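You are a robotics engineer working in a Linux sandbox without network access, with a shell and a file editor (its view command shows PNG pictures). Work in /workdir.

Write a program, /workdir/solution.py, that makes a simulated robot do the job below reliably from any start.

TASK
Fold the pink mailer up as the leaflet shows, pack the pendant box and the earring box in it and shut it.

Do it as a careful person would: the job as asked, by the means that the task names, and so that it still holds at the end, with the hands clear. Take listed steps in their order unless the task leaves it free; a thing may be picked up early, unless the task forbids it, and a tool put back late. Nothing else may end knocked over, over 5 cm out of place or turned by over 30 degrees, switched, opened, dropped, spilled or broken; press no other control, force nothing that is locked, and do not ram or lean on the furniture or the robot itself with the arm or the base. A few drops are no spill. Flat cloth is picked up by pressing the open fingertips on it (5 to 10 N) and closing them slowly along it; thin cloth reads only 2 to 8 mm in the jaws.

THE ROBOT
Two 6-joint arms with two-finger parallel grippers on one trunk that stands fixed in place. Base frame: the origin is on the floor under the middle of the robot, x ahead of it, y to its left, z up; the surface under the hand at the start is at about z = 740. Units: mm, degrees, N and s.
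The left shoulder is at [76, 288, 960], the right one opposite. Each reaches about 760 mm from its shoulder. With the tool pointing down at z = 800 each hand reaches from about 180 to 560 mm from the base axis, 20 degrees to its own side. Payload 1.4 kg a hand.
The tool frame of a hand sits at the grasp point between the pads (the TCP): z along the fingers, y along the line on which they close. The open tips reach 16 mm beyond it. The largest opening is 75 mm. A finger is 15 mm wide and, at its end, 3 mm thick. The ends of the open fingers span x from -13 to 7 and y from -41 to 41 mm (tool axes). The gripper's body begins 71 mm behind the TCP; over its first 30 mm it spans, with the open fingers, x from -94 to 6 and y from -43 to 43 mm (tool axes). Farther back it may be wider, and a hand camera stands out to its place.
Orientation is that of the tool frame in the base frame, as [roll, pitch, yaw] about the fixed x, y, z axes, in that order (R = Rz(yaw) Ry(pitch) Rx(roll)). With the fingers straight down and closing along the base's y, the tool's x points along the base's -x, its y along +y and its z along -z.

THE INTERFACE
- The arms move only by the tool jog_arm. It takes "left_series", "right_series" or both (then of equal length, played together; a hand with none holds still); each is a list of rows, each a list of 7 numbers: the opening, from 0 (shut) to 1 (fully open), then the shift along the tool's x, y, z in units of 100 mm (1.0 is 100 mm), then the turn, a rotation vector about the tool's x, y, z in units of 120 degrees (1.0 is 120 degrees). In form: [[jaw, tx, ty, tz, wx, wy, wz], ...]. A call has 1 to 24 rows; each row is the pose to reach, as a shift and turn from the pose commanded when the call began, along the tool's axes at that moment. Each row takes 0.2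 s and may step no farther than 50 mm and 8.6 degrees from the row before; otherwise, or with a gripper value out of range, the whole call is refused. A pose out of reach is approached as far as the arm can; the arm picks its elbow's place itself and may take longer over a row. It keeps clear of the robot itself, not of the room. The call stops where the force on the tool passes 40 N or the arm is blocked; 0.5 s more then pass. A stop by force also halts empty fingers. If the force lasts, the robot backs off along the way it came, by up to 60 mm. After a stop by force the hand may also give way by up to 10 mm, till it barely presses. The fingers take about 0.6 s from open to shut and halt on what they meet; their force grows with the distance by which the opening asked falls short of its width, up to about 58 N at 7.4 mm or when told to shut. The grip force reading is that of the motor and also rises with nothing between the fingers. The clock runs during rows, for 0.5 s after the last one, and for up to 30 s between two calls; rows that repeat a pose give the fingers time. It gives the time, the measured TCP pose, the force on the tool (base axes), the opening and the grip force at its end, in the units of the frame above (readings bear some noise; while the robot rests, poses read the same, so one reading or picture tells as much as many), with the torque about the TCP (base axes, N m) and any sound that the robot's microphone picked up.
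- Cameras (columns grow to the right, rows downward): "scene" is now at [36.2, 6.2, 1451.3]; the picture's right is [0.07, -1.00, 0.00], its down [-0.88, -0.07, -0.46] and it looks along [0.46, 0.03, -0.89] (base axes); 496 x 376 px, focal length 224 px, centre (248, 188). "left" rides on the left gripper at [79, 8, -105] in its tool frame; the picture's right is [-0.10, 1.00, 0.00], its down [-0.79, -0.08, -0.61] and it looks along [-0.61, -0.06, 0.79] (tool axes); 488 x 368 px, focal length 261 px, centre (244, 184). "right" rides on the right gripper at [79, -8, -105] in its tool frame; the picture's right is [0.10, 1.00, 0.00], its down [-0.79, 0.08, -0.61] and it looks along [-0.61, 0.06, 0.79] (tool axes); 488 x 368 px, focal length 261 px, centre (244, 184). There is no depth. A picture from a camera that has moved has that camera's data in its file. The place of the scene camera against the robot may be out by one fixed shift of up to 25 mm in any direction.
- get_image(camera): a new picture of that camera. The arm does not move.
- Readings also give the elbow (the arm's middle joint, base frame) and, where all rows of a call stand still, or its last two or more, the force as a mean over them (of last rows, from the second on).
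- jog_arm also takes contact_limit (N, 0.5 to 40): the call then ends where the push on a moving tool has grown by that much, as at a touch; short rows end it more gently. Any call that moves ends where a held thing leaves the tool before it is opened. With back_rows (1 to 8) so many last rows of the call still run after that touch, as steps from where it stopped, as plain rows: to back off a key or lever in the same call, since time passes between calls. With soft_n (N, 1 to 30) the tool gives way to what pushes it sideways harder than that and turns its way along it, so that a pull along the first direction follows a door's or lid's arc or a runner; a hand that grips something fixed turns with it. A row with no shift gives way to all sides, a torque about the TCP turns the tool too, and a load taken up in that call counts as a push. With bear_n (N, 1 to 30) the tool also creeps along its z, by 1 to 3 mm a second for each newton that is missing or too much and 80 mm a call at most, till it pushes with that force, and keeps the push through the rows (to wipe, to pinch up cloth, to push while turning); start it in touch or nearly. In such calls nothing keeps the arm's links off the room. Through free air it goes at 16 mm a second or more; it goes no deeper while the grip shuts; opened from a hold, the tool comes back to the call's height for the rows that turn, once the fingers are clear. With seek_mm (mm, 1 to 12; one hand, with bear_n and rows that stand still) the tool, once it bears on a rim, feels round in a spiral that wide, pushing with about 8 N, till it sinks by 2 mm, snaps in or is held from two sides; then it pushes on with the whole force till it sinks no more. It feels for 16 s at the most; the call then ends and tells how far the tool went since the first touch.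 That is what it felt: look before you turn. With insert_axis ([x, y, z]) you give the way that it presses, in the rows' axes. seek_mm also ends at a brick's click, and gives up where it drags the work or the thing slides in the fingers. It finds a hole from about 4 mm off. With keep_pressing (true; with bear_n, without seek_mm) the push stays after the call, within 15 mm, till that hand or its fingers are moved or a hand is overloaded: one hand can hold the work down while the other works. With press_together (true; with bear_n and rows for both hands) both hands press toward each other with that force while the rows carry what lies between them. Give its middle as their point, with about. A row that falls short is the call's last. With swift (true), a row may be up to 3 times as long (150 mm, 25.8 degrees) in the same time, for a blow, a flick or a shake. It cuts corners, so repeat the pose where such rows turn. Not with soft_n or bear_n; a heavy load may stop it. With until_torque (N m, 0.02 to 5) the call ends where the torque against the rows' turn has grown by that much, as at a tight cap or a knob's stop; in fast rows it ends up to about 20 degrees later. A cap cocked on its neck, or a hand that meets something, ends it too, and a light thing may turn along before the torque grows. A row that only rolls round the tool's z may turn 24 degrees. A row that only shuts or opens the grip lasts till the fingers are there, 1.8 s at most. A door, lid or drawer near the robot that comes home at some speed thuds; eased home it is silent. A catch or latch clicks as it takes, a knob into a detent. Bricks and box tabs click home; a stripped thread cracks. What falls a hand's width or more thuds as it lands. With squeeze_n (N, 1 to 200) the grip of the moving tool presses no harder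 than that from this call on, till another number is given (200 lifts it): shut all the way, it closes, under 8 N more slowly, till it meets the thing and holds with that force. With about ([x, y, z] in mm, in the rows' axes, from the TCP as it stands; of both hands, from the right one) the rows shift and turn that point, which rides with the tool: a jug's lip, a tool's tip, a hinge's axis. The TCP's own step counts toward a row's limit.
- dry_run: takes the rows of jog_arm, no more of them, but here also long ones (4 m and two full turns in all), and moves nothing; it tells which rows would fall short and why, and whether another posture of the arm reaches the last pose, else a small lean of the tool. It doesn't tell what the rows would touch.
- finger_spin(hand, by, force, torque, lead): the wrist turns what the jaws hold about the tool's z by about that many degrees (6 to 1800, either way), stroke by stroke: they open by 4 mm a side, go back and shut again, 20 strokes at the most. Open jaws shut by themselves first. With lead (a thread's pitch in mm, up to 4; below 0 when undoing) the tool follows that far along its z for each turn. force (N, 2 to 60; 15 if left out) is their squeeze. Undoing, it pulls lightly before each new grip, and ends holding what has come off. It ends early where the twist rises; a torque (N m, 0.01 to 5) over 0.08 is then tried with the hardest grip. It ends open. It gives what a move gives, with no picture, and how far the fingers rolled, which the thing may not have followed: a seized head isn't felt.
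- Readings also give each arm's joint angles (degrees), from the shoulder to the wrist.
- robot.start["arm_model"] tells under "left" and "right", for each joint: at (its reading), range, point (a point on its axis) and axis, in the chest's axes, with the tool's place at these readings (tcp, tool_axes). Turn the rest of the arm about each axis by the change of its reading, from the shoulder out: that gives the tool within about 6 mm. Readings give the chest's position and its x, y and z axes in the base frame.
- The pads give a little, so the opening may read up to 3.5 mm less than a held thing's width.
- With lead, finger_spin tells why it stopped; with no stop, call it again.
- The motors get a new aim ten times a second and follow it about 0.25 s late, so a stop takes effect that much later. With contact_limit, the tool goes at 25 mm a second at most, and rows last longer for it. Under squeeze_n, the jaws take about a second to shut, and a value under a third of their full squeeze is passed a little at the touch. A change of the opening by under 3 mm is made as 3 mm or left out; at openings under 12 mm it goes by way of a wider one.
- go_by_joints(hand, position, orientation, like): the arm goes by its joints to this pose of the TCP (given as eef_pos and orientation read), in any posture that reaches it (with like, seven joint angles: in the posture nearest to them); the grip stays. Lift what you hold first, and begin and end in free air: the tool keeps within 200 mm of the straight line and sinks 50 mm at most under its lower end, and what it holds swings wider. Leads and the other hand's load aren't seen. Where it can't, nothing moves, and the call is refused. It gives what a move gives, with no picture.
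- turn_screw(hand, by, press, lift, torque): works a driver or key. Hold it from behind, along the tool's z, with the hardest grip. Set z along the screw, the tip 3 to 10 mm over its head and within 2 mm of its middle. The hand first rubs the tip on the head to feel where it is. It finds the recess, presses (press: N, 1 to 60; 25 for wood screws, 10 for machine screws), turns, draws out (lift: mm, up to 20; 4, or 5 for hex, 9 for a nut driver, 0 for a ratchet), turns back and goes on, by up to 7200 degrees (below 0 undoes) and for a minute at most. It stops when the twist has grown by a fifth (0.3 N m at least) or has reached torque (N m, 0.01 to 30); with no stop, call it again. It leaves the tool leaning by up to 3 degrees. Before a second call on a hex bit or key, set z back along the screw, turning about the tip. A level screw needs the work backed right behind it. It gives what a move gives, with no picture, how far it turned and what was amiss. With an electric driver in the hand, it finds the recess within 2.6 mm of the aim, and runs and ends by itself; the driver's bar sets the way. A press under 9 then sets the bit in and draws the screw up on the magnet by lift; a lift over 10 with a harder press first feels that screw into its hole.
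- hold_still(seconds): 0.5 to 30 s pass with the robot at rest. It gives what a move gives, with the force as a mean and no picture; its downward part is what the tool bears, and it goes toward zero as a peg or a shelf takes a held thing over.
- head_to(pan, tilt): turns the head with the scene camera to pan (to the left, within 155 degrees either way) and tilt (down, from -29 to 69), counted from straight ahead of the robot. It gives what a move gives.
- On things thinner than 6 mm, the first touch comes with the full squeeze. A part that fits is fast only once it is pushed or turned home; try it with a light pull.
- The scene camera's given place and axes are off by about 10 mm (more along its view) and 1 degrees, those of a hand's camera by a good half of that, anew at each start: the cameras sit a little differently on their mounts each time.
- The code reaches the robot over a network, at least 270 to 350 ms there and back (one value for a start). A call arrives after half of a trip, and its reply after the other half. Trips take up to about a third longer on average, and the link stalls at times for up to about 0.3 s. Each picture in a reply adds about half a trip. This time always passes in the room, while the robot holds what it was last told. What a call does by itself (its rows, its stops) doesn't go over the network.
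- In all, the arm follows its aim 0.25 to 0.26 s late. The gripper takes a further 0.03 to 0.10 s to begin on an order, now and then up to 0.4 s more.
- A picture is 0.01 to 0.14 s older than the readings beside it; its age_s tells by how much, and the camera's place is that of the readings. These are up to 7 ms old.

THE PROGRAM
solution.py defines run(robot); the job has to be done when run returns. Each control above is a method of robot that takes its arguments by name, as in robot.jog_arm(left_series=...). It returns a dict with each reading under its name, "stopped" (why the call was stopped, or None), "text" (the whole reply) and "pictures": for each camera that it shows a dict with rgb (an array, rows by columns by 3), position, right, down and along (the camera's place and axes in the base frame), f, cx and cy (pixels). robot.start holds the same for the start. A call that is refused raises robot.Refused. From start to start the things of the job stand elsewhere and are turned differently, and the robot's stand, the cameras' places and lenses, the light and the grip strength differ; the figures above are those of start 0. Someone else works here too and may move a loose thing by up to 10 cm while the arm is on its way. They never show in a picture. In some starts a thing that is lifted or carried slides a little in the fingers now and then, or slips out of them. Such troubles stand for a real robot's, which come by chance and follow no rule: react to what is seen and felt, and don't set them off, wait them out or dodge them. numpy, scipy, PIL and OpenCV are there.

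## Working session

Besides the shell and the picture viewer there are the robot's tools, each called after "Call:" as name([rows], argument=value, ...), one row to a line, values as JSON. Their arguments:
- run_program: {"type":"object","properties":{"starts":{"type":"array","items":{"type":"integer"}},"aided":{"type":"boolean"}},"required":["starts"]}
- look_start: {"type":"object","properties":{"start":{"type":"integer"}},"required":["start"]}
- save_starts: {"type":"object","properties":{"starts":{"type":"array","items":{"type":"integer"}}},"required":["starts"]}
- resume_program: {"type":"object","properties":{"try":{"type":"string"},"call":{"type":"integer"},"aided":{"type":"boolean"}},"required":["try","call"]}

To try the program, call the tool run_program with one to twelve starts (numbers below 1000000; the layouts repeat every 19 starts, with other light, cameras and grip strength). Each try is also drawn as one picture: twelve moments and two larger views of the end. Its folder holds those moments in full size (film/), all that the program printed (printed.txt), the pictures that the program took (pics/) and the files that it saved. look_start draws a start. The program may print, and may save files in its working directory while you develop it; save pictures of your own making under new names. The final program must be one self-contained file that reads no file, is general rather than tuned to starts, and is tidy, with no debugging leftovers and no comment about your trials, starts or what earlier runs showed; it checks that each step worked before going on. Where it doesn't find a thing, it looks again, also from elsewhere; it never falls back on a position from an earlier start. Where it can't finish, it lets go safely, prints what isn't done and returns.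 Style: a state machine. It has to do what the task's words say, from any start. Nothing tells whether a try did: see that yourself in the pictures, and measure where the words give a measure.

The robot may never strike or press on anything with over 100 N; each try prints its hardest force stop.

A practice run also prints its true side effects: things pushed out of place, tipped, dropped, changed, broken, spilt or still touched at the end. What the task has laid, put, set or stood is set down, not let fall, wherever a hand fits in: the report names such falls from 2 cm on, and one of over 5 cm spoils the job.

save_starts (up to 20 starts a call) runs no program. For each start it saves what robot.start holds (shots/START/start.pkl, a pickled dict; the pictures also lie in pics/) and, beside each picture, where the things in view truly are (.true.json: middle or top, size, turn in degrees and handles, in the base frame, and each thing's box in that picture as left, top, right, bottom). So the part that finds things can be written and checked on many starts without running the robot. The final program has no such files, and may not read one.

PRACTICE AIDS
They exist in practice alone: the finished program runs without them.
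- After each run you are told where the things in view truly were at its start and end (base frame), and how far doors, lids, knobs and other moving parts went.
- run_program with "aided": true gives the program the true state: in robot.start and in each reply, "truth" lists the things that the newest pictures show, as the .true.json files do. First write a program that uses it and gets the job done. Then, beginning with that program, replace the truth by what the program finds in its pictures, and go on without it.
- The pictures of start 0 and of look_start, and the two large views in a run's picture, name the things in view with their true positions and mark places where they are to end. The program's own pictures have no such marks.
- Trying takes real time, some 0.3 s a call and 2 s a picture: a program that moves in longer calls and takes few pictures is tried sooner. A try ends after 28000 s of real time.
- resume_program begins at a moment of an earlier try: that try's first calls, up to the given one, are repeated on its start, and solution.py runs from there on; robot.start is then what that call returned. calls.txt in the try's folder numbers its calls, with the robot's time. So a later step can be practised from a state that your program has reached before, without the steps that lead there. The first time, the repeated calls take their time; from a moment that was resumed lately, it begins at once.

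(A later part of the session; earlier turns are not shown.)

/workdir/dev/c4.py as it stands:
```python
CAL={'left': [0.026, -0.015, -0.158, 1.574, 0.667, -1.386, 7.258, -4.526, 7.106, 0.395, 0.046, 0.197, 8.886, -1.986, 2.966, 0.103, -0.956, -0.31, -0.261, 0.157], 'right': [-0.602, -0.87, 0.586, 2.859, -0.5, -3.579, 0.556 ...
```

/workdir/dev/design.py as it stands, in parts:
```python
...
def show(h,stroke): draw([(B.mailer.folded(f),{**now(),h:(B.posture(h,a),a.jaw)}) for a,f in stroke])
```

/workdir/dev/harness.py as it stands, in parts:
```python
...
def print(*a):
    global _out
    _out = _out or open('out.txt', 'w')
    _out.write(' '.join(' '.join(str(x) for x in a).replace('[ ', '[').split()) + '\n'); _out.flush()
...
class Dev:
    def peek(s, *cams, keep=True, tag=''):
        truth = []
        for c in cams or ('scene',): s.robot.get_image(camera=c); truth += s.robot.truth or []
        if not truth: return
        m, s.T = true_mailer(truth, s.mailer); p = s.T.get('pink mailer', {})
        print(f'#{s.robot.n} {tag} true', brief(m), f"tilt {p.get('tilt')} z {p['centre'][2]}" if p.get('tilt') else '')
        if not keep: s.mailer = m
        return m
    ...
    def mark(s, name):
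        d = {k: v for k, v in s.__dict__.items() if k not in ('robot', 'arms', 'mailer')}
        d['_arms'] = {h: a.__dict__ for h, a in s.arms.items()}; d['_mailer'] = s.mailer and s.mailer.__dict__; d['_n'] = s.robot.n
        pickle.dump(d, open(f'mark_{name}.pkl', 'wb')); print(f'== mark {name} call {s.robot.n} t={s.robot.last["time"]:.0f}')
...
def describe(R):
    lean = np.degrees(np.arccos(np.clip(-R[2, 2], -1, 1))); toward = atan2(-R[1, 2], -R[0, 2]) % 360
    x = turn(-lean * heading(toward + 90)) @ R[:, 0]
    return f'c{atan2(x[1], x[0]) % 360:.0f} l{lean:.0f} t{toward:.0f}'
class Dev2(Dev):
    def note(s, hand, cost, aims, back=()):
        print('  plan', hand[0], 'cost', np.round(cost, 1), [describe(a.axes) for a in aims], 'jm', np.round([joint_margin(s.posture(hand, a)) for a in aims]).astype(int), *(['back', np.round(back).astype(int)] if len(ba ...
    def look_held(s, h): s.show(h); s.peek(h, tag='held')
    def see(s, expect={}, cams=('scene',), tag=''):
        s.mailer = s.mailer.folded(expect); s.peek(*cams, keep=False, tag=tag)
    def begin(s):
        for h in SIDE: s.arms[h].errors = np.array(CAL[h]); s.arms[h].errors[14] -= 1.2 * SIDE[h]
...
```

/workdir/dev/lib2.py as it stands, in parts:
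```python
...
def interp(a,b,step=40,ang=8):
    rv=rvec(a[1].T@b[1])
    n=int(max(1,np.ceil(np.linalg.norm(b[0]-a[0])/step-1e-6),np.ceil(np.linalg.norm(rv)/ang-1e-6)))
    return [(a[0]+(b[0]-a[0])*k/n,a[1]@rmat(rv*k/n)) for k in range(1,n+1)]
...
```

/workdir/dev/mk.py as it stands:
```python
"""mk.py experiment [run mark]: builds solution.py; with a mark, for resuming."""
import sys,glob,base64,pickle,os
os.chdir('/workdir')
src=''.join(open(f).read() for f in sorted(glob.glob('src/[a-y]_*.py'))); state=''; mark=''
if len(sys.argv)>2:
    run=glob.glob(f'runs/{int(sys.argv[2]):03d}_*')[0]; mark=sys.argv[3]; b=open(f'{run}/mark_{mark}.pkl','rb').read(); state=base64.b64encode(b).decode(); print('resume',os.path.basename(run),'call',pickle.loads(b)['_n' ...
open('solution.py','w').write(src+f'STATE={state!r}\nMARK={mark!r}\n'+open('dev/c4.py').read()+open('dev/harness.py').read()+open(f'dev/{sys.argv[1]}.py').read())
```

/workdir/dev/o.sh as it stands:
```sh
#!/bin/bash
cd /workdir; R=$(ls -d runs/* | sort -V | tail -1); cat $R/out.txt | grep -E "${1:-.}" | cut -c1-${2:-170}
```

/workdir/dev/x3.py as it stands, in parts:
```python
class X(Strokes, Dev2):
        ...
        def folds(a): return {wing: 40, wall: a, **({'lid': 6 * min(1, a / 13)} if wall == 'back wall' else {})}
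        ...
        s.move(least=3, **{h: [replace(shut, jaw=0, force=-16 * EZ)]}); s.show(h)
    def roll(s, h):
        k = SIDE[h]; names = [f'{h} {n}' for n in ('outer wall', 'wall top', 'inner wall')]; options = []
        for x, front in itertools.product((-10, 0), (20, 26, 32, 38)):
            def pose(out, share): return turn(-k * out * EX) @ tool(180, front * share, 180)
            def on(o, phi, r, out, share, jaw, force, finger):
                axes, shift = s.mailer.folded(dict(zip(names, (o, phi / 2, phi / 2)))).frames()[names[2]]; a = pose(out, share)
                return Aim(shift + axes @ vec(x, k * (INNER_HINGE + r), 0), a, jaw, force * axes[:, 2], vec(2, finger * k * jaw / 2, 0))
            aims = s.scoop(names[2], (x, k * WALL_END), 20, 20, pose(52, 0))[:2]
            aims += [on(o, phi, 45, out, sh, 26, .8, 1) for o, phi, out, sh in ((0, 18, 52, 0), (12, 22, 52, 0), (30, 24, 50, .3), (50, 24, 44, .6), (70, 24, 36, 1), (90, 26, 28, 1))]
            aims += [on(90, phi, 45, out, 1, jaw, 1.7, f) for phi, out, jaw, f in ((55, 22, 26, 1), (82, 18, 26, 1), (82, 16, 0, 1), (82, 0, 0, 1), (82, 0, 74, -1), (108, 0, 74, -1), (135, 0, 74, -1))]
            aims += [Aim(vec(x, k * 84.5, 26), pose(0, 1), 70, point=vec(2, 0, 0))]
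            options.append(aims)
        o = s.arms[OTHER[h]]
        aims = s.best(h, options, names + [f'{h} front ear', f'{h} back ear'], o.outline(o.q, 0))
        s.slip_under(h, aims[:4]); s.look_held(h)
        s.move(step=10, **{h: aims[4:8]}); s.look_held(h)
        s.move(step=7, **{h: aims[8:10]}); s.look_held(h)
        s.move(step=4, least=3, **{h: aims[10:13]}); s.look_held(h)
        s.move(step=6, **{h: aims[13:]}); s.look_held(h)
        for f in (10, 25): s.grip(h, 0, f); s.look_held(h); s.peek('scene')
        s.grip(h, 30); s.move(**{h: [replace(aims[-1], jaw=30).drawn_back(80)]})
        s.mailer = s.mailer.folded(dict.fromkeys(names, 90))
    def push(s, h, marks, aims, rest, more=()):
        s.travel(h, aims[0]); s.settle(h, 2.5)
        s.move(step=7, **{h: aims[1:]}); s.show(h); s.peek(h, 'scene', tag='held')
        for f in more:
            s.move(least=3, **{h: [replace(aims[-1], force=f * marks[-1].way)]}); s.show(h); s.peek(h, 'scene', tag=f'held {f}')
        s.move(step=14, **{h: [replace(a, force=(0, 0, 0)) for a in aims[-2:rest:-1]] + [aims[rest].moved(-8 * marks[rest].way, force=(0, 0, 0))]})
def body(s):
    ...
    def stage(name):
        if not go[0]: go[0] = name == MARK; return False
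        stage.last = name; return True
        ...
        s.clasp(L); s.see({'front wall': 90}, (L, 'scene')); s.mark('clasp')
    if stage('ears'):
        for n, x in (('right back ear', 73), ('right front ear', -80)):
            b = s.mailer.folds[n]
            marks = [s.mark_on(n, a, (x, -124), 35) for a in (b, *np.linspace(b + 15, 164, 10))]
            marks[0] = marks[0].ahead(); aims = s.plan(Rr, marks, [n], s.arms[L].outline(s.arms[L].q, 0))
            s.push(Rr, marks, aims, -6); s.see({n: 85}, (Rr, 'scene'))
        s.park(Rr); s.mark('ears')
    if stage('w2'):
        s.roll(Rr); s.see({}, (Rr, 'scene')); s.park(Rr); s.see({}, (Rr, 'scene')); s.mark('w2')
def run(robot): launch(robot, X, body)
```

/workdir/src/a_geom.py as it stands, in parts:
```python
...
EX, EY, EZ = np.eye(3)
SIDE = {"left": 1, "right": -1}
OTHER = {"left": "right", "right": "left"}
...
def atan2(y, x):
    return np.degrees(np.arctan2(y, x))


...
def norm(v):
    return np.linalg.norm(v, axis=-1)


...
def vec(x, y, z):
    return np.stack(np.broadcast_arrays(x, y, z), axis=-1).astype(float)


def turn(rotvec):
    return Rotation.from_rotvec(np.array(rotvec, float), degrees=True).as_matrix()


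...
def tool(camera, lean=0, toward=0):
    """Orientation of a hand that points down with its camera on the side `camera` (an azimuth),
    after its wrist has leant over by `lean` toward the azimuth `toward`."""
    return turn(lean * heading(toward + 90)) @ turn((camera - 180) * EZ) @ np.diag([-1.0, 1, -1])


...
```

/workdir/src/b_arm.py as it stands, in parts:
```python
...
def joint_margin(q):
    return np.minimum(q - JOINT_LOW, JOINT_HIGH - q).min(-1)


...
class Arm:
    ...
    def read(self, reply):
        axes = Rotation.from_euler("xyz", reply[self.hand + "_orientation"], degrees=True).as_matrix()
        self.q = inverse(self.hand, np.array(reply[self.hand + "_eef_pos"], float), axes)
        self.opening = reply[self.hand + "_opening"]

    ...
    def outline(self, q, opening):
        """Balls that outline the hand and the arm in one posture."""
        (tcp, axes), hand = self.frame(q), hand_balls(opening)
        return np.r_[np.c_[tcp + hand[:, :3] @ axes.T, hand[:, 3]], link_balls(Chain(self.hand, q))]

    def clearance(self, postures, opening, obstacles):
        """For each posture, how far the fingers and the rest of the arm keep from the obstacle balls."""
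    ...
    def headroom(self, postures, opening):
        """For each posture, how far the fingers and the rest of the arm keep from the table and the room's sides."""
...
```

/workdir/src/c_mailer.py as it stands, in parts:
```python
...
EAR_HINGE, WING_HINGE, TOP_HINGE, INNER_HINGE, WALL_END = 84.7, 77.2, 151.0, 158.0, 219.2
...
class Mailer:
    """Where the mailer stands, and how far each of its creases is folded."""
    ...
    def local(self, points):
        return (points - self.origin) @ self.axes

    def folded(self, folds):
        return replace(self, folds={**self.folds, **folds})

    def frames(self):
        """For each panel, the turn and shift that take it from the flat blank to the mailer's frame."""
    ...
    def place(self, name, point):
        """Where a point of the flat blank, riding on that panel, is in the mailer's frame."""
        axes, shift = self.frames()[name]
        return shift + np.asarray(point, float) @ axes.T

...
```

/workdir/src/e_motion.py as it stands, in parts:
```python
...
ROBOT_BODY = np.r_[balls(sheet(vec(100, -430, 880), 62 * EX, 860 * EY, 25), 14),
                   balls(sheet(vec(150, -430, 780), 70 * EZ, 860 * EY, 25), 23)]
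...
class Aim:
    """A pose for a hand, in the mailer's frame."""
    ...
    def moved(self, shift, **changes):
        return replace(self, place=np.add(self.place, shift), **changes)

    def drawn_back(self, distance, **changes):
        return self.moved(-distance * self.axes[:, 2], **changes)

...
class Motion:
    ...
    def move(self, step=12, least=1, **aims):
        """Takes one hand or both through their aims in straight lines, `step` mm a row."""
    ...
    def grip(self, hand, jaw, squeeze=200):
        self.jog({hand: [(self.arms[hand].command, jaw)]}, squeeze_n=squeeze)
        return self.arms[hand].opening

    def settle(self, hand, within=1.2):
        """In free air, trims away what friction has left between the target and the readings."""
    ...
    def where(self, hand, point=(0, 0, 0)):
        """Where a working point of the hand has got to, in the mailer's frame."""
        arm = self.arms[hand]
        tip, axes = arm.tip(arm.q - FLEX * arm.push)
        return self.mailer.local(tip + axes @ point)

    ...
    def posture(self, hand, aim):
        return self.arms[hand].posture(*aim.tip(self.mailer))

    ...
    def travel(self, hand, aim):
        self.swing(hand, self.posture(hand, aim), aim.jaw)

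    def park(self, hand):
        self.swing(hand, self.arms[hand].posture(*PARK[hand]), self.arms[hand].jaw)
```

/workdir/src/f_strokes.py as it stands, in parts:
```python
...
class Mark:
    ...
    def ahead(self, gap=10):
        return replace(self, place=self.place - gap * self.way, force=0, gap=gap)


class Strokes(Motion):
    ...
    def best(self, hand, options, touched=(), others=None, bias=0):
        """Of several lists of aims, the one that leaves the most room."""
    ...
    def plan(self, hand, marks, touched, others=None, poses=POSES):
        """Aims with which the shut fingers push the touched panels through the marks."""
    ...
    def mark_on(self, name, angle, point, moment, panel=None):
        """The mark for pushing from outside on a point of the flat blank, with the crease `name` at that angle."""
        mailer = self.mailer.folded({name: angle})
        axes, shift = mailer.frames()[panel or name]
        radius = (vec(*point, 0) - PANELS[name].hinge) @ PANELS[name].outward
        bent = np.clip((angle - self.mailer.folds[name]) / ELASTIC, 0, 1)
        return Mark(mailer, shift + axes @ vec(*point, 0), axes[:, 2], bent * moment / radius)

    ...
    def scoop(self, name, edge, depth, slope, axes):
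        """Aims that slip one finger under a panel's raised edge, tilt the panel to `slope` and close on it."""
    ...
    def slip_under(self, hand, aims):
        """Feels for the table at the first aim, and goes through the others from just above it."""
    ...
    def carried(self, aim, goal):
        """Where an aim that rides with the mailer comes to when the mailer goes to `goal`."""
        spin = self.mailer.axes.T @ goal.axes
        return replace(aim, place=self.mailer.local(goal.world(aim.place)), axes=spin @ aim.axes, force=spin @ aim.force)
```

```bash
cd /workdir; python3 - <<'E'
s=open('dev/x3.py').read()
a=s.index("    def roll(s, h):"); b=s.index("    def push(s,")
s=s[:a]+"""    def now(s, h):
        tip, axes = s.arms[h].tip(s.arms[h].target)
        return Aim(s.mailer.local(tip), s.mailer.axes.T @ axes, s.arms[h].jaw)
    def drag(s, h, x, y, yaw):
        aim = s.now(h); off = s.where(h) - aim.place; start = s.mailer; aim = aim.moved(off * [1, 1, 0])
        s.move(least=2, **{h: [replace(aim, force=-2 * EZ)]})
        s.move(step=10, **{h: [s.carried(replace(aim, force=-2 * EZ), Mailer(*p)) for p in np.linspace([start.x, start.y, start.yaw], [x, y, yaw], 5)[1:]]})
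        s.mailer = Mailer(x, y, yaw, start.folds); s.move(least=3, **{h: [replace(aim, force=-16 * EZ)]}); s.show(h)
    def on(s, h, x, front, o, phi, r, out, jaw, force, finger):
        k = SIDE[h]; names = [f'{h} {n}' for n in ('outer wall', 'wall top', 'inner wall')]
        axes, shift = s.mailer.folded(dict(zip(names, (o, phi / 2, phi / 2)))).frames()[names[2]]
        return Aim(shift + axes @ vec(x, k * (INNER_HINGE + r), 0), turn(-k * out * EX) @ tool(180, front, 180), jaw, force * axes[:, 2], vec(2, finger * k * jaw / 2, 0))
    def raise_wall(s, h):
        k = SIDE[h]; names = [f'{h} {n}' for n in ('outer wall', 'wall top', 'inner wall')]; options = []
        for x, front in itertools.product((-10, 0), (20, 26, 32, 38)):
            aims = s.scoop(names[2], (x, k * WALL_END), 20, 20, tool(180, 52, 90 * k))[:2]
            aims += [s.on(h, x, front * sh, o, phi, 44, out, 26, .8, 1) for o, phi, out, sh in ((0, 18, 52, 0), (12, 22, 52, 0), (30, 24, 50, .3), (50, 24, 44, .6), (70, 24, 36, 1), (90, 26, 30, 1), (90, 55, 26, 1))]
            options.append(aims)
        o = s.arms[OTHER[h]]
        aims = s.best(h, options, names + [f'{h} front ear', f'{h} back ear'], o.outline(o.q, 0))
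        s.slip_under(h, aims[:4]); s.look_held(h)
        s.move(step=10, **{h: aims[4:]}); s.look_held(h)
        s.move(step=12, **{h: [replace(a, force=0 * EZ) for a in (aims[-2], aims[-3], aims[-3].drawn_back(45))]})
    def roll(s, h):
        k = SIDE[h]; names = [f'{h} {n}' for n in ('outer wall', 'wall top', 'inner wall')]; options = []
        o0, phi0 = s.mailer.folds[names[0]], s.mailer.folds[names[1]] + s.mailer.folds[names[2]]
        for x, front in itertools.product((-10, 0), (20, 26, 32, 38)):
            aims = [s.on(h, x, front, o, phi, 42, out, 74, f, -1) for o, phi, out, f in ((o0 - 12, phi0, 20, 0), (o0 + 10, phi0, 20, .8), (90, phi0 + 12, 15, 1), (90, 65, 8, 1.7), (90, 90, 0, 2), (90, 112, 0, 2), (90, 135, 0, 2))]
            aims += [Aim(vec(x, k * 84.5, 26), tool(180, front, 180), 70, point=vec(2, 0, 0))]
            options.append(aims)
        o = s.arms[OTHER[h]]
        aims = s.best(h, options, names + [f'{h} front ear', f'{h} back ear'], o.outline(o.q, 0))
        s.travel(h, aims[0]); s.move(step=8, **{h: aims[1:5]}); s.look_held(h)
        s.move(step=6, **{h: aims[5:]}); s.look_held(h)
        for f in (10, 25): s.grip(h, 0, f); s.look_held(h); s.peek('scene')
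        s.grip(h, 30); s.move(**{h: [replace(aims[-1], jaw=30).drawn_back(80)]})
        s.mailer = s.mailer.folded(dict.fromkeys(names, 90))
"""+s[b:]
s=s.replace("""    if stage('w2'):
        s.roll(Rr);""","""    if stage('raise'):
        s.raise_wall(Rr); s.see({'right outer wall': 48, 'right wall top': 12, 'right inner wall': 15}, (Rr, 'scene')); s.park(Rr)
        s.drag(L, 385, 150, 0); s.see(); s.mark('raise')
    if stage('w2'):
        assert s.mailer.folds['right outer wall'] > 25
        s.roll(Rr);""")
open('dev/x3.py','w').write(s)
E
python3 dev/mk.py x3 38 ears && time python3 dev/fake.py && cat /tmp/out.txt | cut -c1-300 | grep -E "plan|Error|Trouble"
```

```text
resume 038_start4 call 158
fake end 19 calls 52 s
plan r cost 2.0 ['c180 l52 t270', 'c180 l52 t270', 'c180 l52 t270', 'c180 l52 t270', 'c177 l50 t262', 'c175 l45 t253', 'c173 l41 t238', 'c175 l36 t234', 'c175 l32 t230'] jm [43 44 45 45 53 60 57 51 39] [-10. -226.2 2.4]
plan r cost 42.2 ['c176 l28 t223', 'c176 l28 t223', 'c177 l25 t215', 'c179 l21 t201', 'c180 l20 t180', 'c180 l20 t180', 'c180 l20 t180', 'c180 l20 t180'] jm [52 60 63 54 44 47 51 53] [-10. -163.9 80.6]
real	0m0.802s
user	0m0.896s
sys	0m0.057s
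```

```bash
cd /workdir; python3 - <<'E'
s=open('dev/harness.py').read()
a=s.index("    def note("); b=s.index("    def look_held")
s=s[:a]+"""    def note(s, hand, cost, aims, back=()):
        a, o = s.arms[hand], s.arms[OTHER[hand]]; Q = np.array([s.posture(hand, m) for m in aims]); J = np.array([m.jaw for m in aims]); d = [describe(m.axes) for m in aims]
        def low(v): return f'{v.min():.0f}@{v.argmin()}'
        print('plan', hand[0], 'cost', np.round(np.sum(cost), 1), *[x for i, x in enumerate(d) if i == 0 or x != d[i - 1] and (i % 2 == 0 or i == len(d) - 1)], '| jm', low(joint_margin(Q)), 'table', low(a.headroom(Q, J.max())[1]), 'body', low(np.min(a.clearance(Q, J, np.concatenate([ROBOT_BODY, *s.things.values()])), 0)),
              'card', low(a.clearance(Q, J, s.mailer.outline())[1]), 'arm', low(np.min(a.clearance(Q, J, o.outline(o.q, o.jaw)), 0)), *(['back', np.round(back).astype(int)] if len(back) else [aims[0].place]))
"""+s[b:]
open('dev/harness.py','w').write(s)
E
python3 dev/mk.py x3 38 ears && time python3 dev/fake.py && cat /tmp/out.txt | cut -c1-300 | grep -E "plan|Error|Trouble"
```

```text
resume 038_start4 call 158
fake end 19 calls 52 s
plan r cost 2.0 c180 l52 t270 c177 l50 t262 c173 l41 t238 c175 l32 t230 | jm 39@8 table 24@0 body 83@8 card 37@8 arm 48@8 [-10. -226.2 2.4]
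plan r cost 42.2 c176 l28 t223 c177 l25 t215 c180 l20 t180 | jm 44@4 table 80@7 body 58@5 card 1@7 arm 34@7 [-10. -163.9 80.6]
real	0m0.864s
user	0m1.003s
sys	0m0.056s
```

```bash
cd /workdir; python3 - <<'E'
s=open('dev/x3.py').read()
s=s.replace("""        for x, front in itertools.product((-10, 0), (20, 26, 32, 38)):
            aims = [s.on""","""        for x, front in itertools.product((-10, 0), (30, 36)):
            aims = [s.on""")
open('dev/x3.py','w').write(s)
E
python3 dev/mk.py x3 38 ears && time python3 dev/fake.py && cat /tmp/out.txt | cut -c1-300 | grep -E "plan|Error|Trouble"
```

```text
resume 038_start4 call 158
fake end 19 calls 52 s
plan r cost 2.0 c180 l52 t270 c177 l50 t262 c173 l41 t238 c175 l32 t230 | jm 39@8 table 24@0 body 83@8 card 37@8 arm 48@8 [-10. -226.2 2.4]
plan r cost 49.6 c175 l36 t211 c176 l33 t204 c180 l30 t180 | jm 43@0 table 70@7 body 45@4 card -1@7 arm 31@5 [-10. -163.9 80.6]
real	0m0.905s
user	0m1.038s
sys	0m0.064s
```

Call:
resume_program(try="038_start4", call=158, aided=true)

```text
start 4: the program ran to its end; ended at 434 s after 38 calls; force stops 0; side effects: mailer is still touched; mailer front is still touched; picture: runs/040_start4/film.png
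truly, at the start (base frame, mm): pink mailer middle [424.0, -25.0, 741.0], turned -105.0 degrees; pendant box middle [517.0, -282.0, 757.0], turned -56.0 degrees; pink mailer inside top [428.0, -26.0, 743.0], turned -105.0 degrees; earring box middle [430.0, -341.0, 757.0], turned -56.0 degrees; pink mailer left inner wall middle [472.0, 158.0, 741.0], turned to 0.0 degrees (shut 90.0, open 0.0); pink mailer left front ear middle [370.0, 101.0, 741.0], turned to -0.0 degrees (shut 90.0, open 0.0); pink mailer left wall top middle [463.0, 125.0, 741.0], turned to 0.0 degrees (shut 90.0, open 0.0); pink mailer left outer wall middle [454.0, 91.0, 741.0], turned to -0.0 degrees (shut 90.0, open 0.0); order board middle [476.0, -310.0, 744.0], turned -56.0 degrees; pink mailer right inner wall middle [376.0, -208.0, 741.0], turned to 0.0 degrees (shut 90.0, open 0.0); pink mailer right wall top middle [384.0, -175.0, 741.0], turned to 0.0 degrees (shut 90.0, open 0.0); pink mailer front wall middle [341.0, -3.0, 741.0], turned to 0.0 degrees (shut 90.0, open 0.0)
truly, at the end (base frame, mm): pink mailer middle [391.0, 153.0, 741.0], turned -90.0 degrees; pendant box middle [517.0, -282.0, 757.0], turned -56.0 degrees; pink mailer inside top [395.0, 153.0, 743.0], turned -90.0 degrees; earring box middle [430.0, -341.0, 757.0], turned -56.0 degrees; pink mailer front wall middle [337.0, 153.0, 773.0], turned to 89.0 degrees (shut 90.0, open 0.0); pink mailer left front ear middle [337.0, 261.0, 772.0], turned to 0.1 degrees (shut 90.0, open 0.0); pink mailer left outer wall middle [391.0, 273.0, 742.0], turned to 0.1 degrees (shut 90.0, open 0.0); pink mailer back wall middle [450.0, 153.0, 773.0], turned to 81.0 degrees (shut 90.0, open 0.0); pink mailer left back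 ear middle [457.0, 260.0, 770.0], turned to -18.4 degrees (shut 90.0, open 0.0); pink mailer right front ear middle [361.0, 67.0, 772.0], turned to 87.4 degrees (shut 90.0, open 0.0); pink mailer left inner wall middle [391.0, 342.0, 742.0], turned to -0.1 degrees (shut 90.0, open 0.0); pink mailer left lid wing middle [455.0, 252.0, 857.0], turned to 20.1 degrees (shut 90.0, open 0.0); pink mailer right back ear middle [427.0, 66.0, 775.0], turned to 85.3 degrees (shut 90.0, open 0.0); pink mailer lid middle [463.0, 153.0, 856.0], turned to 0.1 degrees (shut 90.0, open 0.0); pink mailer right outer wall middle [391.0, 45.0, 766.0], turned to 51.5 degrees (shut 90.0, open 0.0); pink mailer right inner wall middle [391.0, 52.0, 812.0], turned to 67.3 degrees (shut 90.0, open 0.0)
truly, parts that move: pink mailer left inner wall turns from 90 (shut) to 0 (open) degrees: 0 at the start, -0.1 to 0 on the way, -0.1 at the end; pink mailer left front ear turns from 90 (shut) to 0 (open) degrees: -0 at the start, -0 to 0.1 on the way, 0.1 at the end; pink mailer left wall top turns from 90 (shut) to 0 (open) degrees: 0 at the start, 0 to 0 on the way, 0 at the end; pink mailer left outer wall turns from 90 (shut) to 0 (open) degrees: -0 at the start, -0 to 0.1 on the way, 0.1 at the end; pink mailer right inner wall turns from 90 (shut) to 0 (open) degrees: 0 at the start, 0 to 117.7 on the way, 67.3 at the end; pink mailer right wall top turns from 90 (shut) to 0 (open) degrees: 0 at the start, -0.1 to 62 on the way, 34.3 at the end; pink mailer front wall turns from 90 (shut) to 0 (open) degrees: 0 at the start, 0 to 92.5 on the way, 89 at the end; pink mailer back wall turns from 90 (shut) to 0 (open) degrees: 76.8 at the start, 76.8 to 81 on the way, 81 at the end
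```

```bash
cd /workdir; dev/o.sh "^[^p]" 200
```

```text
table at [-0. 0. -0.1]
166 r at [ -7.9 -218.8 13.4] err [0.5 0.1 -0.2] load [-0.1 -0.1 -0. ] op 24.1
167 r at [ -6.2 -184.5 49.9] err [1.9 1.3 -0.3] load [0.3 0.9 0.6] op 27.2
#168 held true 403.0 245.0 -0.4 fw=92 bw=77 lbe=-18 lw=20 rfe=97 rbe=85 row=12 rwt=6 riw=15
169 r at [-9.3 -42.4 103.7] err [-1.3 -4.1 -0. ] load [0.4 1.9 -1.2] op 27.2
#170 held true 403.1 244.9 -0.3 fw=92 bw=77 lbe=-18 lw=20 rfe=96 rbe=91 row=91 rwt=26 riw=26
#173 true 402.9 245.0 -0.4 fw=92 bw=77 lbe=-18 lw=20 rfe=96 rbe=85 row=46 rwt=10 riw=11
177 l at [-45.1 39.8 10. ] err [2.1 4.8 -1.6] load [-0.4 -1.2 -19.1] op 2.4
#178 true 391.6 153.0 0.2 fw=89 bw=80 lbe=-18 lw=20 rfe=87 rbe=85 row=44 rwt=10 riw=11
== mark raise call 178 t=401
180 r at [-8.1 -83. 73.8] err [-0.5 -5.8 0.9] load [0. 0.4 -2.6] op 73.8
#181 held true 391.5 152.9 0.1 fw=89 bw=80 lbe=-18 lw=20 rfe=90 rbe=90 row=90 rwt=56 riw=36
182 r at [-5.5 -77.5 33.5] err [2.9 7.1 6.5] load [0.3 -0.3 -1.4] op 71.1
#183 held true 391.5 153.0 0.2 fw=89 bw=81 lbe=-18 lw=20 rfe=89 rbe=89 row=87 rwt=60 riw=76
184 r at [-4.7 -84. 31.7] err [3.7 0.6 4.8] load [0.4 0.8 -2.3] op 8.5
#185 held true 391.5 152.9 0.2 fw=89 bw=81 lbe=-18 lw=20 rfe=90 rbe=90 row=90 rwt=62 riw=118
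#186 true 391.4 152.9 0.2 fw=89 bw=81 lbe=-18 lw=20 rfe=90 rbe=90 row=90 rwt=62 riw=118
187 r at [-4.6 -84.1 31.8] err [3.8 0.6 4.9] load [0.4 0.9 -2.3] op 8.5
#188 held true 391.4 152.9 0.2 fw=89 bw=81 lbe=-18 lw=20 rfe=90 rbe=90 row=90 rwt=62 riw=118
#189 true 391.4 152.9 0.2 fw=89 bw=81 lbe=-18 lw=20 rfe=90 rbe=90 row=90 rwt=62 riw=118
#193 true 391.2 152.7 0.0 fw=89 bw=81 lbe=-18 lw=20 rfe=87 rbe=85 row=52 rwt=34 riw=67
#196 true 391.2 152.8 0.1 fw=89 bw=81 lbe=-18 lw=20 rfe=87 rbe=85 row=52 rwt=34 riw=67
== mark w2 call 196 t=433
```

```bash
cd /workdir; python3 - <<'E'
s=open('dev/x3.py').read()
s=s.replace("""        for f in (10, 25): s.grip(h, 0, f); s.look_held(h); s.peek('scene')
        s.grip(h, 30); s.move(**{h: [replace(aims[-1], jaw=30).drawn_back(80)]})
""","""        s.grip(h, 0, 16); s.look_held(h)
""")
a=s.index("        s.roll(Rr);"); b=s.index("def run(robot)")
s=s[:a]+"""        s.roll(Rr); s.see({}, (Rr, 'scene')); s.mark('w2')
    if stage('w3'):
        a = s.now(L); s.move(least=2, left=[a]); s.grip(L, 24, 200); s.move(left=[replace(a, jaw=24).drawn_back(95)]); s.peek(Rr, 'scene')
        r = s.now(Rr); s.move(least=3, right=[replace(r, force=-8 * EZ)]); s.peek(Rr); s.grip(Rr, 0, 16)
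        b = s.mailer.folds['back wall']
        marks = [s.mark_on('back wall', a, (108, 40), m) for a, m in ((b, 0), (b, 0), (95, 400))]
        marks[0] = marks[0].ahead(15); aims = s.plan(L, marks, ['back wall', 'lid'], s.arms[Rr].outline(s.arms[Rr].q, 10))
        s.travel(L, aims[0]); s.settle(L, 2.5); s.move(step=4, left=aims[1:]); s.show(L, Rr); s.peek(Rr, L, 'scene'); s.mark('w3')
        for f in (14, 22): s.move(least=3, right=[replace(r, force=-f * EZ)]); s.look_held(Rr)
"""+s[b:]
open('dev/x3.py','w').write(s)
E
python3 dev/mk.py x3 40 raise && time python3 dev/fake.py && cat /tmp/out.txt | cut -c1-300 | grep -E "plan|Error|Trouble"
```

```text
resume 040_start4 call 178
fake end 14 calls 35 s
plan r cost 32.4 c175 l36 t211 c176 l33 t204 c180 l30 t180 | jm 43@0 table 70@7 body 51@3 card 8@7 arm 34@5 [-10. -172.8 72.5]
plan l cost 25.7 c180 l55 t80 c165 l55 t80 | jm 14@0 table 50@0 body 78@0 card -11@2 arm 95@1 back [0 0 0]
real	0m3.086s
user	0m2.599s
sys	0m0.614s
```

Call:
resume_program(try="040_start4", call=178, aided=true)

```text
start 4: the program ran to its end; ended at 451 s after 27 calls; force stops 0; side effects: mailer back is still touched; mailer right side is still touched; mailer right inner is still touched; picture: runs/041_start4/film.png
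truly, at the start (base frame, mm): pink mailer middle [424.0, -25.0, 741.0], turned -105.0 degrees; pendant box middle [517.0, -282.0, 757.0], turned -56.0 degrees; pink mailer inside top [428.0, -26.0, 743.0], turned -105.0 degrees; earring box middle [430.0, -341.0, 757.0], turned -56.0 degrees; pink mailer left inner wall middle [472.0, 158.0, 741.0], turned to 0.0 degrees (shut 90.0, open 0.0); pink mailer left front ear middle [370.0, 101.0, 741.0], turned to -0.0 degrees (shut 90.0, open 0.0); pink mailer left wall top middle [463.0, 125.0, 741.0], turned to 0.0 degrees (shut 90.0, open 0.0); pink mailer left outer wall middle [454.0, 91.0, 741.0], turned to -0.0 degrees (shut 90.0, open 0.0); order board middle [476.0, -310.0, 744.0], turned -56.0 degrees; pink mailer right inner wall middle [376.0, -208.0, 741.0], turned to 0.0 degrees (shut 90.0, open 0.0); pink mailer right wall top middle [384.0, -175.0, 741.0], turned to 0.0 degrees (shut 90.0, open 0.0); pink mailer front wall middle [341.0, -3.0, 741.0], turned to 0.0 degrees (shut 90.0, open 0.0)
truly, at the end (base frame, mm): pink mailer middle [378.0, 155.0, 742.0], turned -84.0 degrees; pendant box middle [517.0, -282.0, 757.0], turned -56.0 degrees; pink mailer inside top [382.0, 155.0, 743.0], turned -84.0 degrees; earring box middle [430.0, -341.0, 757.0], turned -56.0 degrees; pink mailer right inner wall middle [387.0, 73.0, 777.0], turned to 117.5 degrees (shut 90.0, open 0.0); pink mailer right outer wall middle [388.0, 67.0, 773.0], turned to 90.3 degrees (shut 90.0, open 0.0); pink mailer right front ear middle [352.0, 66.0, 775.0], turned to 89.9 degrees (shut 90.0, open 0.0); pink mailer right wall top middle [387.0, 70.0, 806.0], turned to 62.2 degrees (shut 90.0, open 0.0); pink mailer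 right back ear middle [416.0, 74.0, 771.0], turned to 89.8 degrees (shut 90.0, open 0.0); pink mailer back wall middle [431.0, 161.0, 773.0], turned to 91.4 degrees (shut 90.0, open 0.0); pink mailer left back ear middle [426.0, 268.0, 772.0], turned to -18.3 degrees (shut 90.0, open 0.0); pink mailer lid middle [428.0, 160.0, 857.0], turned to 0.1 degrees (shut 90.0, open 0.0); pink mailer left lid wing middle [410.0, 258.0, 857.0], turned to 20.1 degrees (shut 90.0, open 0.0); pink mailer front wall middle [319.0, 148.0, 772.0], turned to 80.9 degrees (shut 90.0, open 0.0); pink mailer right lid wing middle [440.0, 61.0, 857.0], turned to 0.1 degrees (shut 90.0, open 0.0); pink mailer left outer wall middle [364.0, 274.0, 742.0], turned to 0.0 degrees (shut 90.0, open 0.0)
truly, parts that move: pink mailer left inner wall turns from 90 (shut) to 0 (open) degrees: 0 at the start, -0.1 to 0 on the way, -0.1 at the end; pink mailer left front ear turns from 90 (shut) to 0 (open) degrees: -0 at the start, -0 to 0.1 on the way, 0.1 at the end; pink mailer left wall top turns from 90 (shut) to 0 (open) degrees: 0 at the start, 0 to 0 on the way, 0 at the end; pink mailer left outer wall turns from 90 (shut) to 0 (open) degrees: -0 at the start, -0 to 0.1 on the way, 0 at the end; pink mailer right inner wall turns from 90 (shut) to 0 (open) degrees: 0 at the start, 0 to 117.6 on the way, 117.5 at the end; pink mailer right wall top turns from 90 (shut) to 0 (open) degrees: 0 at the start, -0.1 to 62.8 on the way, 62.2 at the end; pink mailer front wall turns from 90 (shut) to 0 (open) degrees: 0 at the start, 0 to 92.5 on the way, 80.9 at the end; pink mailer back wall turns from 90 (shut) to 0 (open) degrees: 76.8 at the start, 76.8 to 91.4 on the way, 91.4 at the end
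```

```bash
cd /workdir; dev/o.sh "^[^p]" 200
```

```text
180 r at [-8.1 -83.2 73.6] err [-0.5 -6. 0.7] load [-0. 0.4 -2.5] op 73.8
#181 held true 391.5 152.9 0.1 fw=89 bw=80 lbe=-18 lw=20 rfe=90 rbe=90 row=90 rwt=56 riw=36
182 r at [-4.7 -76.8 33.6] err [3.6 7.8 6.7] load [0.2 -0.4 -1.2] op 71.1
#183 held true 391.5 153.0 0.2 fw=89 bw=81 lbe=-18 lw=20 rfe=89 rbe=89 row=87 rwt=60 riw=76
184 r at [-4.8 -84. 31.5] err [3.6 0.6 4.5] load [0.5 0.9 -2.3] op 8.8
#185 held true 391.5 152.9 0.2 fw=89 bw=81 lbe=-18 lw=20 rfe=90 rbe=90 row=90 rwt=63 riw=117
#187 true 391.5 152.9 0.2 fw=89 bw=81 lbe=-18 lw=20 rfe=90 rbe=90 row=90 rwt=63 riw=117
== mark w2 call 187 t=421
#192 true 392.0 152.8 0.0 fw=81 bw=81 lbe=-18 lw=20 rfe=90 rbe=90 row=90 rwt=62 riw=117
#194 true 392.0 152.8 0.0 fw=81 bw=81 lbe=-18 lw=20 rfe=90 rbe=90 row=90 rwt=62 riw=118
198 l at [50.1 39.6 53.2] err [-13.1 0.7 -1.4] load [-6. -0.1 -0. ] op 0.0
198 r at [-6.7 -80.9 32.3] err [-1.2 1. 1.8] load [ 0.8 0.4 -10.7] op 9.2
#201 true 378.2 154.5 6.3 fw=81 bw=91 lbe=-18 lw=20 rfe=90 rbe=90 row=90 rwt=62 riw=118
== mark w3 call 201 t=446
202 r at [-7.4 -79.9 32.7] err [-3.9 0. -0.3] load [ 1. 0.3 -16.9] op 9.2
#203 held true 377.9 154.5 6.4 fw=81 bw=91 lbe=-18 lw=20 rfe=90 rbe=90 row=90 rwt=62 riw=118
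204 r at [-7.8 -78.3 32.3] err [-7.1 -1.2 -4.1] load [ 0.5 -0.3 -24.8] op 9.2
#205 held true 377.8 154.5 6.5 fw=81 bw=91 lbe=-18 lw=20 rfe=90 rbe=90 row=90 rwt=62 riw=118
```

```bash
cd /workdir; python3 - <<'E'
s=open('dev/x3.py').read()
a=s.index("    if stage('raise')"); b=s.index("def run(robot)")
s=s[:a]+"""    if stage('e'):
        s.both_ears(Rr); s.see({'back wall': 91}, (Rr, 'scene'))
        a = s.now(L); s.move(least=2, left=[a]); s.grip(L, 24, 200); s.move(left=[replace(a, jaw=24).drawn_back(95)]); s.park(L); s.see({}, (Rr, 'scene')); s.mark('e')
"""+s[b:]
s=s.replace("    def push(s,","""    def both_ears(s, h):
        k = SIDE[h]; o = s.arms[OTHER[h]]
        options = [[Aim(vec(5, k * EAR_HINGE, z), tool(180, front, 180), 36, point=vec(2, 0, 0)) for z in (80, 24, 6)] for front in (26, 30, 34)]
        over, start, low = s.best(h, options, [f'{h} front ear', f'{h} back ear'], o.outline(o.q, 0))
        s.travel(h, over); s.settle(h, 2); s.move(step=8, **{h: [start]}); s.settle(h, 2)
        s.grip(h, 0, 6); s.look_held(h)
        s.move(step=2, **{h: [replace(start, jaw=0, force=-10 * EZ), replace(low, jaw=0, force=-14 * EZ)]}); s.look_held(h)
        s.grip(h, 0, 35); s.look_held(h)
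    def push(s,""")
open('dev/x3.py','w').write(s)
E
python3 dev/mk.py x3 38 ears && time python3 dev/fake.py && cat /tmp/out.txt | cut -c1-300 | grep -E "plan|Error|Trouble"
```

```text
resume 038_start4 call 158
FAILED ^^^^^^^^^^^^^^^^
                              arm.push + share * (push - arm.push))
                              ^^^^^^^^^^^^^^^^^^^^^^^^^^^^^^^^^^^^^
  File "solution.py", line 458, in lead
    raise Trouble(f"the {hand} hand cannot reach its aim")
sol.Trouble: the left hand cannot reach its aim

fake end 8 calls 17 s
plan r cost 9.9 c180 l30 t180 | jm 10@0 table 50@2 body 73@2 card 12@2 arm 49@2 [ 5. -84.7 80. ]
real	0m0.603s
user	0m0.699s
sys	0m0.055s
```

```bash
cd /workdir; python3 - <<'E'
s=open('dev/x3.py').read()
s=s.replace("vec(5, k * EAR_HINGE, z)","vec(9, k * EAR_HINGE, z)").replace("for front in (26, 30, 34)]","for front in (37,)]")
s=s.replace("s.move(left=[replace(a, jaw=24).drawn_back(95)]); s.park(L); s.see({}, (Rr","s.move(left=[a.moved(70 * EZ, jaw=24)]); s.park(L); s.see({}, (Rr")
open('dev/x3.py','w').write(s)
E
python3 dev/mk.py x3 38 ears && time python3 dev/fake.py && cat /tmp/out.txt | cut -c1-300 | grep -E "plan|Error|Trouble"
```

```text
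resume 038_start4 call 158
fake end 11 calls 26 s
plan r cost 14.7 c180 l37 t180 | jm 25@0 table 33@2 body 73@0 card 5@2 arm 49@2 [ 9. -84.7 80. ]
real	0m0.702s
user	0m0.835s
sys	0m0.056s
```

```bash
cd /workdir; sed -i 's/for z in (80, 24, 6)\] for front in (37,)\]/for z in (80, 28, 13)] for front in (35,)]/' dev/x3.py; python3 dev/mk.py x3 38 ears && time python3 dev/fake.py && cat /tmp/out.txt | cut -c1-300 | grep -E "plan|Error|Trouble"
```

```text
resume 038_start4 call 158
fake end 11 calls 25 s
plan r cost 6.1 c180 l35 t180 | jm 21@0 table 45@2 body 75@0 card 12@2 arm 51@1 [ 9. -84.7 80. ]
real	0m0.667s
user	0m0.806s
sys	0m0.050s
```

Call:
resume_program(try="038_start4", call=158, aided=true)

```text
start 4: the program ran to its end; ended at 395 s after 18 calls; force stops 0; side effects: mailer right front ear is still touched; mailer right back ear is still touched; picture: runs/042_start4/film.png
truly, at the start (base frame, mm): pink mailer middle [424.0, -25.0, 741.0], turned -105.0 degrees; pendant box middle [517.0, -282.0, 757.0], turned -56.0 degrees; pink mailer inside top [428.0, -26.0, 743.0], turned -105.0 degrees; earring box middle [430.0, -341.0, 757.0], turned -56.0 degrees; pink mailer left inner wall middle [472.0, 158.0, 741.0], turned to 0.0 degrees (shut 90.0, open 0.0); pink mailer left front ear middle [370.0, 101.0, 741.0], turned to -0.0 degrees (shut 90.0, open 0.0); pink mailer left wall top middle [463.0, 125.0, 741.0], turned to 0.0 degrees (shut 90.0, open 0.0); pink mailer left outer wall middle [454.0, 91.0, 741.0], turned to -0.0 degrees (shut 90.0, open 0.0); order board middle [476.0, -310.0, 744.0], turned -56.0 degrees; pink mailer right inner wall middle [376.0, -208.0, 741.0], turned to 0.0 degrees (shut 90.0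, open 0.0); pink mailer right wall top middle [384.0, -175.0, 741.0], turned to 0.0 degrees (shut 90.0, open 0.0); pink mailer front wall middle [341.0, -3.0, 741.0], turned to 0.0 degrees (shut 90.0, open 0.0)
truly, at the end (base frame, mm): pink mailer middle [403.0, 245.0, 741.0], turned -90.0 degrees; pendant box middle [517.0, -282.0, 757.0], turned -56.0 degrees; pink mailer inside top [407.0, 245.0, 743.0], turned -90.0 degrees; earring box middle [430.0, -341.0, 757.0], turned -56.0 degrees; pink mailer right front ear middle [374.0, 160.0, 770.0], turned to 88.8 degrees (shut 90.0, open 0.0); pink mailer right back ear middle [440.0, 160.0, 776.0], turned to 88.8 degrees (shut 90.0, open 0.0); pink mailer right outer wall middle [402.0, 125.0, 742.0], turned to 0.0 degrees (shut 90.0, open 0.0); pink mailer right wall top middle [402.0, 90.0, 742.0], turned to -0.1 degrees (shut 90.0, open 0.0); pink mailer front wall middle [351.0, 245.0, 773.0], turned to 92.6 degrees (shut 90.0, open 0.0); pink mailer right inner wall middle [402.0, 56.0, 746.0], turned to 7.7 degrees (shut 90.0, open 0.0); pink mailer back wall middle [464.0, 245.0, 772.0], turned to 77.0 degrees (shut 90.0, open 0.0); pink mailer right lid wing middle [482.0, 144.0, 854.0], turned to 0.1 degrees (shut 90.0, open 0.0); pink mailer lid middle [483.0, 245.0, 854.0], turned to 0.1 degrees (shut 90.0, open 0.0); pink mailer left front ear middle [351.0, 354.0, 772.0], turned to 0.1 degrees (shut 90.0, open 0.0); pink mailer left back ear middle [472.0, 352.0, 769.0], turned to -18.4 degrees (shut 90.0, open 0.0); pink mailer tuck flap middle [501.0, 245.0, 932.0], turned to 0.2 degrees (shut 90.0, open 0.0)
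truly, parts that move: pink mailer left inner wall turns from 90 (shut) to 0 (open) degrees: 0 at the start, 0 to 0 on the way, -0 at the end; pink mailer left front ear turns from 90 (shut) to 0 (open) degrees: -0 at the start, -0 to 0.1 on the way, 0.1 at the end; pink mailer left wall top turns from 90 (shut) to 0 (open) degrees: 0 at the start, 0 to 0 on the way, 0 at the end; pink mailer left outer wall turns from 90 (shut) to 0 (open) degrees: -0 at the start, -0 to 0.1 on the way, 0.1 at the end; pink mailer right inner wall turns from 90 (shut) to 0 (open) degrees: 0 at the start, 0 to 7.7 on the way, 7.7 at the end; pink mailer right wall top turns from 90 (shut) to 0 (open) degrees: 0 at the start, -0.1 to 0 on the way, -0.1 at the end; pink mailer front wall turns from 90 (shut) to 0 (open) degrees: 0 at the start, 0 to 92.6 on the way, 92.6 at the end; pink mailer back wall turns from 90 (shut) to 0 (open) degrees: 76.8 at the start, 76.8 to 77 on the way, 77 at the end
```

```bash
cd /workdir; dev/o.sh "^[^p]" 200
```

```text
163 r at [ 8.7 -86. 22.9] err [-1.9 -1.2 -6.2] load [-0.6 -0.7 1.4] op 2.4
#164 held true 403.0 245.0 -0.3 fw=92 bw=77 lbe=-18 lw=20 rfe=88 rbe=89 riw=8
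165 r at [ 9.1 -80.8 24.1] err [-6.4 -1.1 1.7] load [ 1.5 0.6 -16.2] op 2.4
#166 held true 403.0 245.0 -0.3 fw=93 bw=77 lbe=-18 lw=20 rfe=88 rbe=88 riw=8
167 r at [ 9.2 -80.9 24.2] err [-6.3 -1.2 1.8] load [ 1.7 0.9 -16.6] op 2.0
#168 held true 403.0 245.0 -0.3 fw=93 bw=77 lbe=-18 lw=20 rfe=88 rbe=88 riw=8
#170 true 403.0 245.0 -0.3 fw=93 bw=77 lbe=-18 lw=20 rfe=88 rbe=89 riw=8
#176 true 403.0 245.1 -0.3 fw=93 bw=77 lbe=-18 lw=20 rfe=89 rbe=89 riw=8
== mark e call 176 t=394
```

```bash
cd /workdir; python3 - <<'E'
s=open('dev/x3.py').read()
a=s.index("    def both_ears("); b=s.index("    def push(s,")
s=s[:a]+"""    def both_ears(s, h):
        k = SIDE[h]; o = s.arms[OTHER[h]]; options = []; b0 = s.mailer.folds['back wall']; keep = s.mailer
        def top(name, wall, angle, r):
            hgt = np.interp(r, [0, 25.6, 50.3], [115.2, 113.6, 99.3]) * (1 if 'back' in name else -1)
            return keep.folded({wall: angle, name: 90}).place(name, (hgt, k * (EAR_HINGE + r), 1.5))
        def aim(b, rf, rb, lean, **kw):
            f, p = top(f'{h} front ear', 'front wall', 92, rf), top(f'{h} back ear', 'back wall', b, rb); d = p - f
            return Aim((f + p) / 2, turn(-atan2(d[2], d[0]) * EY) @ tool(90 * k, lean, 90 * k), norm(d) - 4, point=vec(6, 0, -13), **kw)
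        for rf, rb, lean in itertools.product((10, 20, 30, 40), (30, 36), (50, 56, 62)):
            options.append([aim(b0, rf, rb, lean), aim(85, rf, rb, lean), aim(93, rf, rb, lean)])
        s.mailer = keep.folded({'back wall': 92})
        aims = s.best(h, options, [f'{h} front ear', f'{h} back ear', 'front wall'], o.outline(o.q, 0)); s.mailer = keep
        print([a.jaw for a in aims])
        s.travel(h, aims[0].moved(25 * EZ)); s.move(**{h: [aims[0].moved(5 * EZ)]}); s.settle(h, 1.5)
        s.move(least=3, **{h: [replace(aims[0], force=-7 * EZ)]}); s.look_held(h)
        s.move(step=1.5, **{h: [replace(a, force=-10 * EZ) for a in aims[1:]]}); s.look_held(h)
        s.move(least=3, **{h: [replace(aims[-1], force=-18 * EZ)]}); s.look_held(h)
"""+s[b:]
open('dev/x3.py','w').write(s)
E
python3 dev/mk.py x3 38 ears && time python3 dev/fake.py && cat /tmp/out.txt | cut -c1-300 | grep -E "plan|Error|Trouble|float"
```

```text
resume 038_start4 call 158
fake end 11 calls 25 s
plan r cost 136.4 c278 l63 t263 c276 l62 t265 | jm 55@2 table 15@2 body 116@2 card 2@0 arm 96@0 [12.8 -84.7 57.6]
[np.float64(47.60763533178487), np.float64(38.425651434212035), np.float64(29.753012548996956)]
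real	0m0.706s
user	0m0.796s
sys	0m0.064s
```

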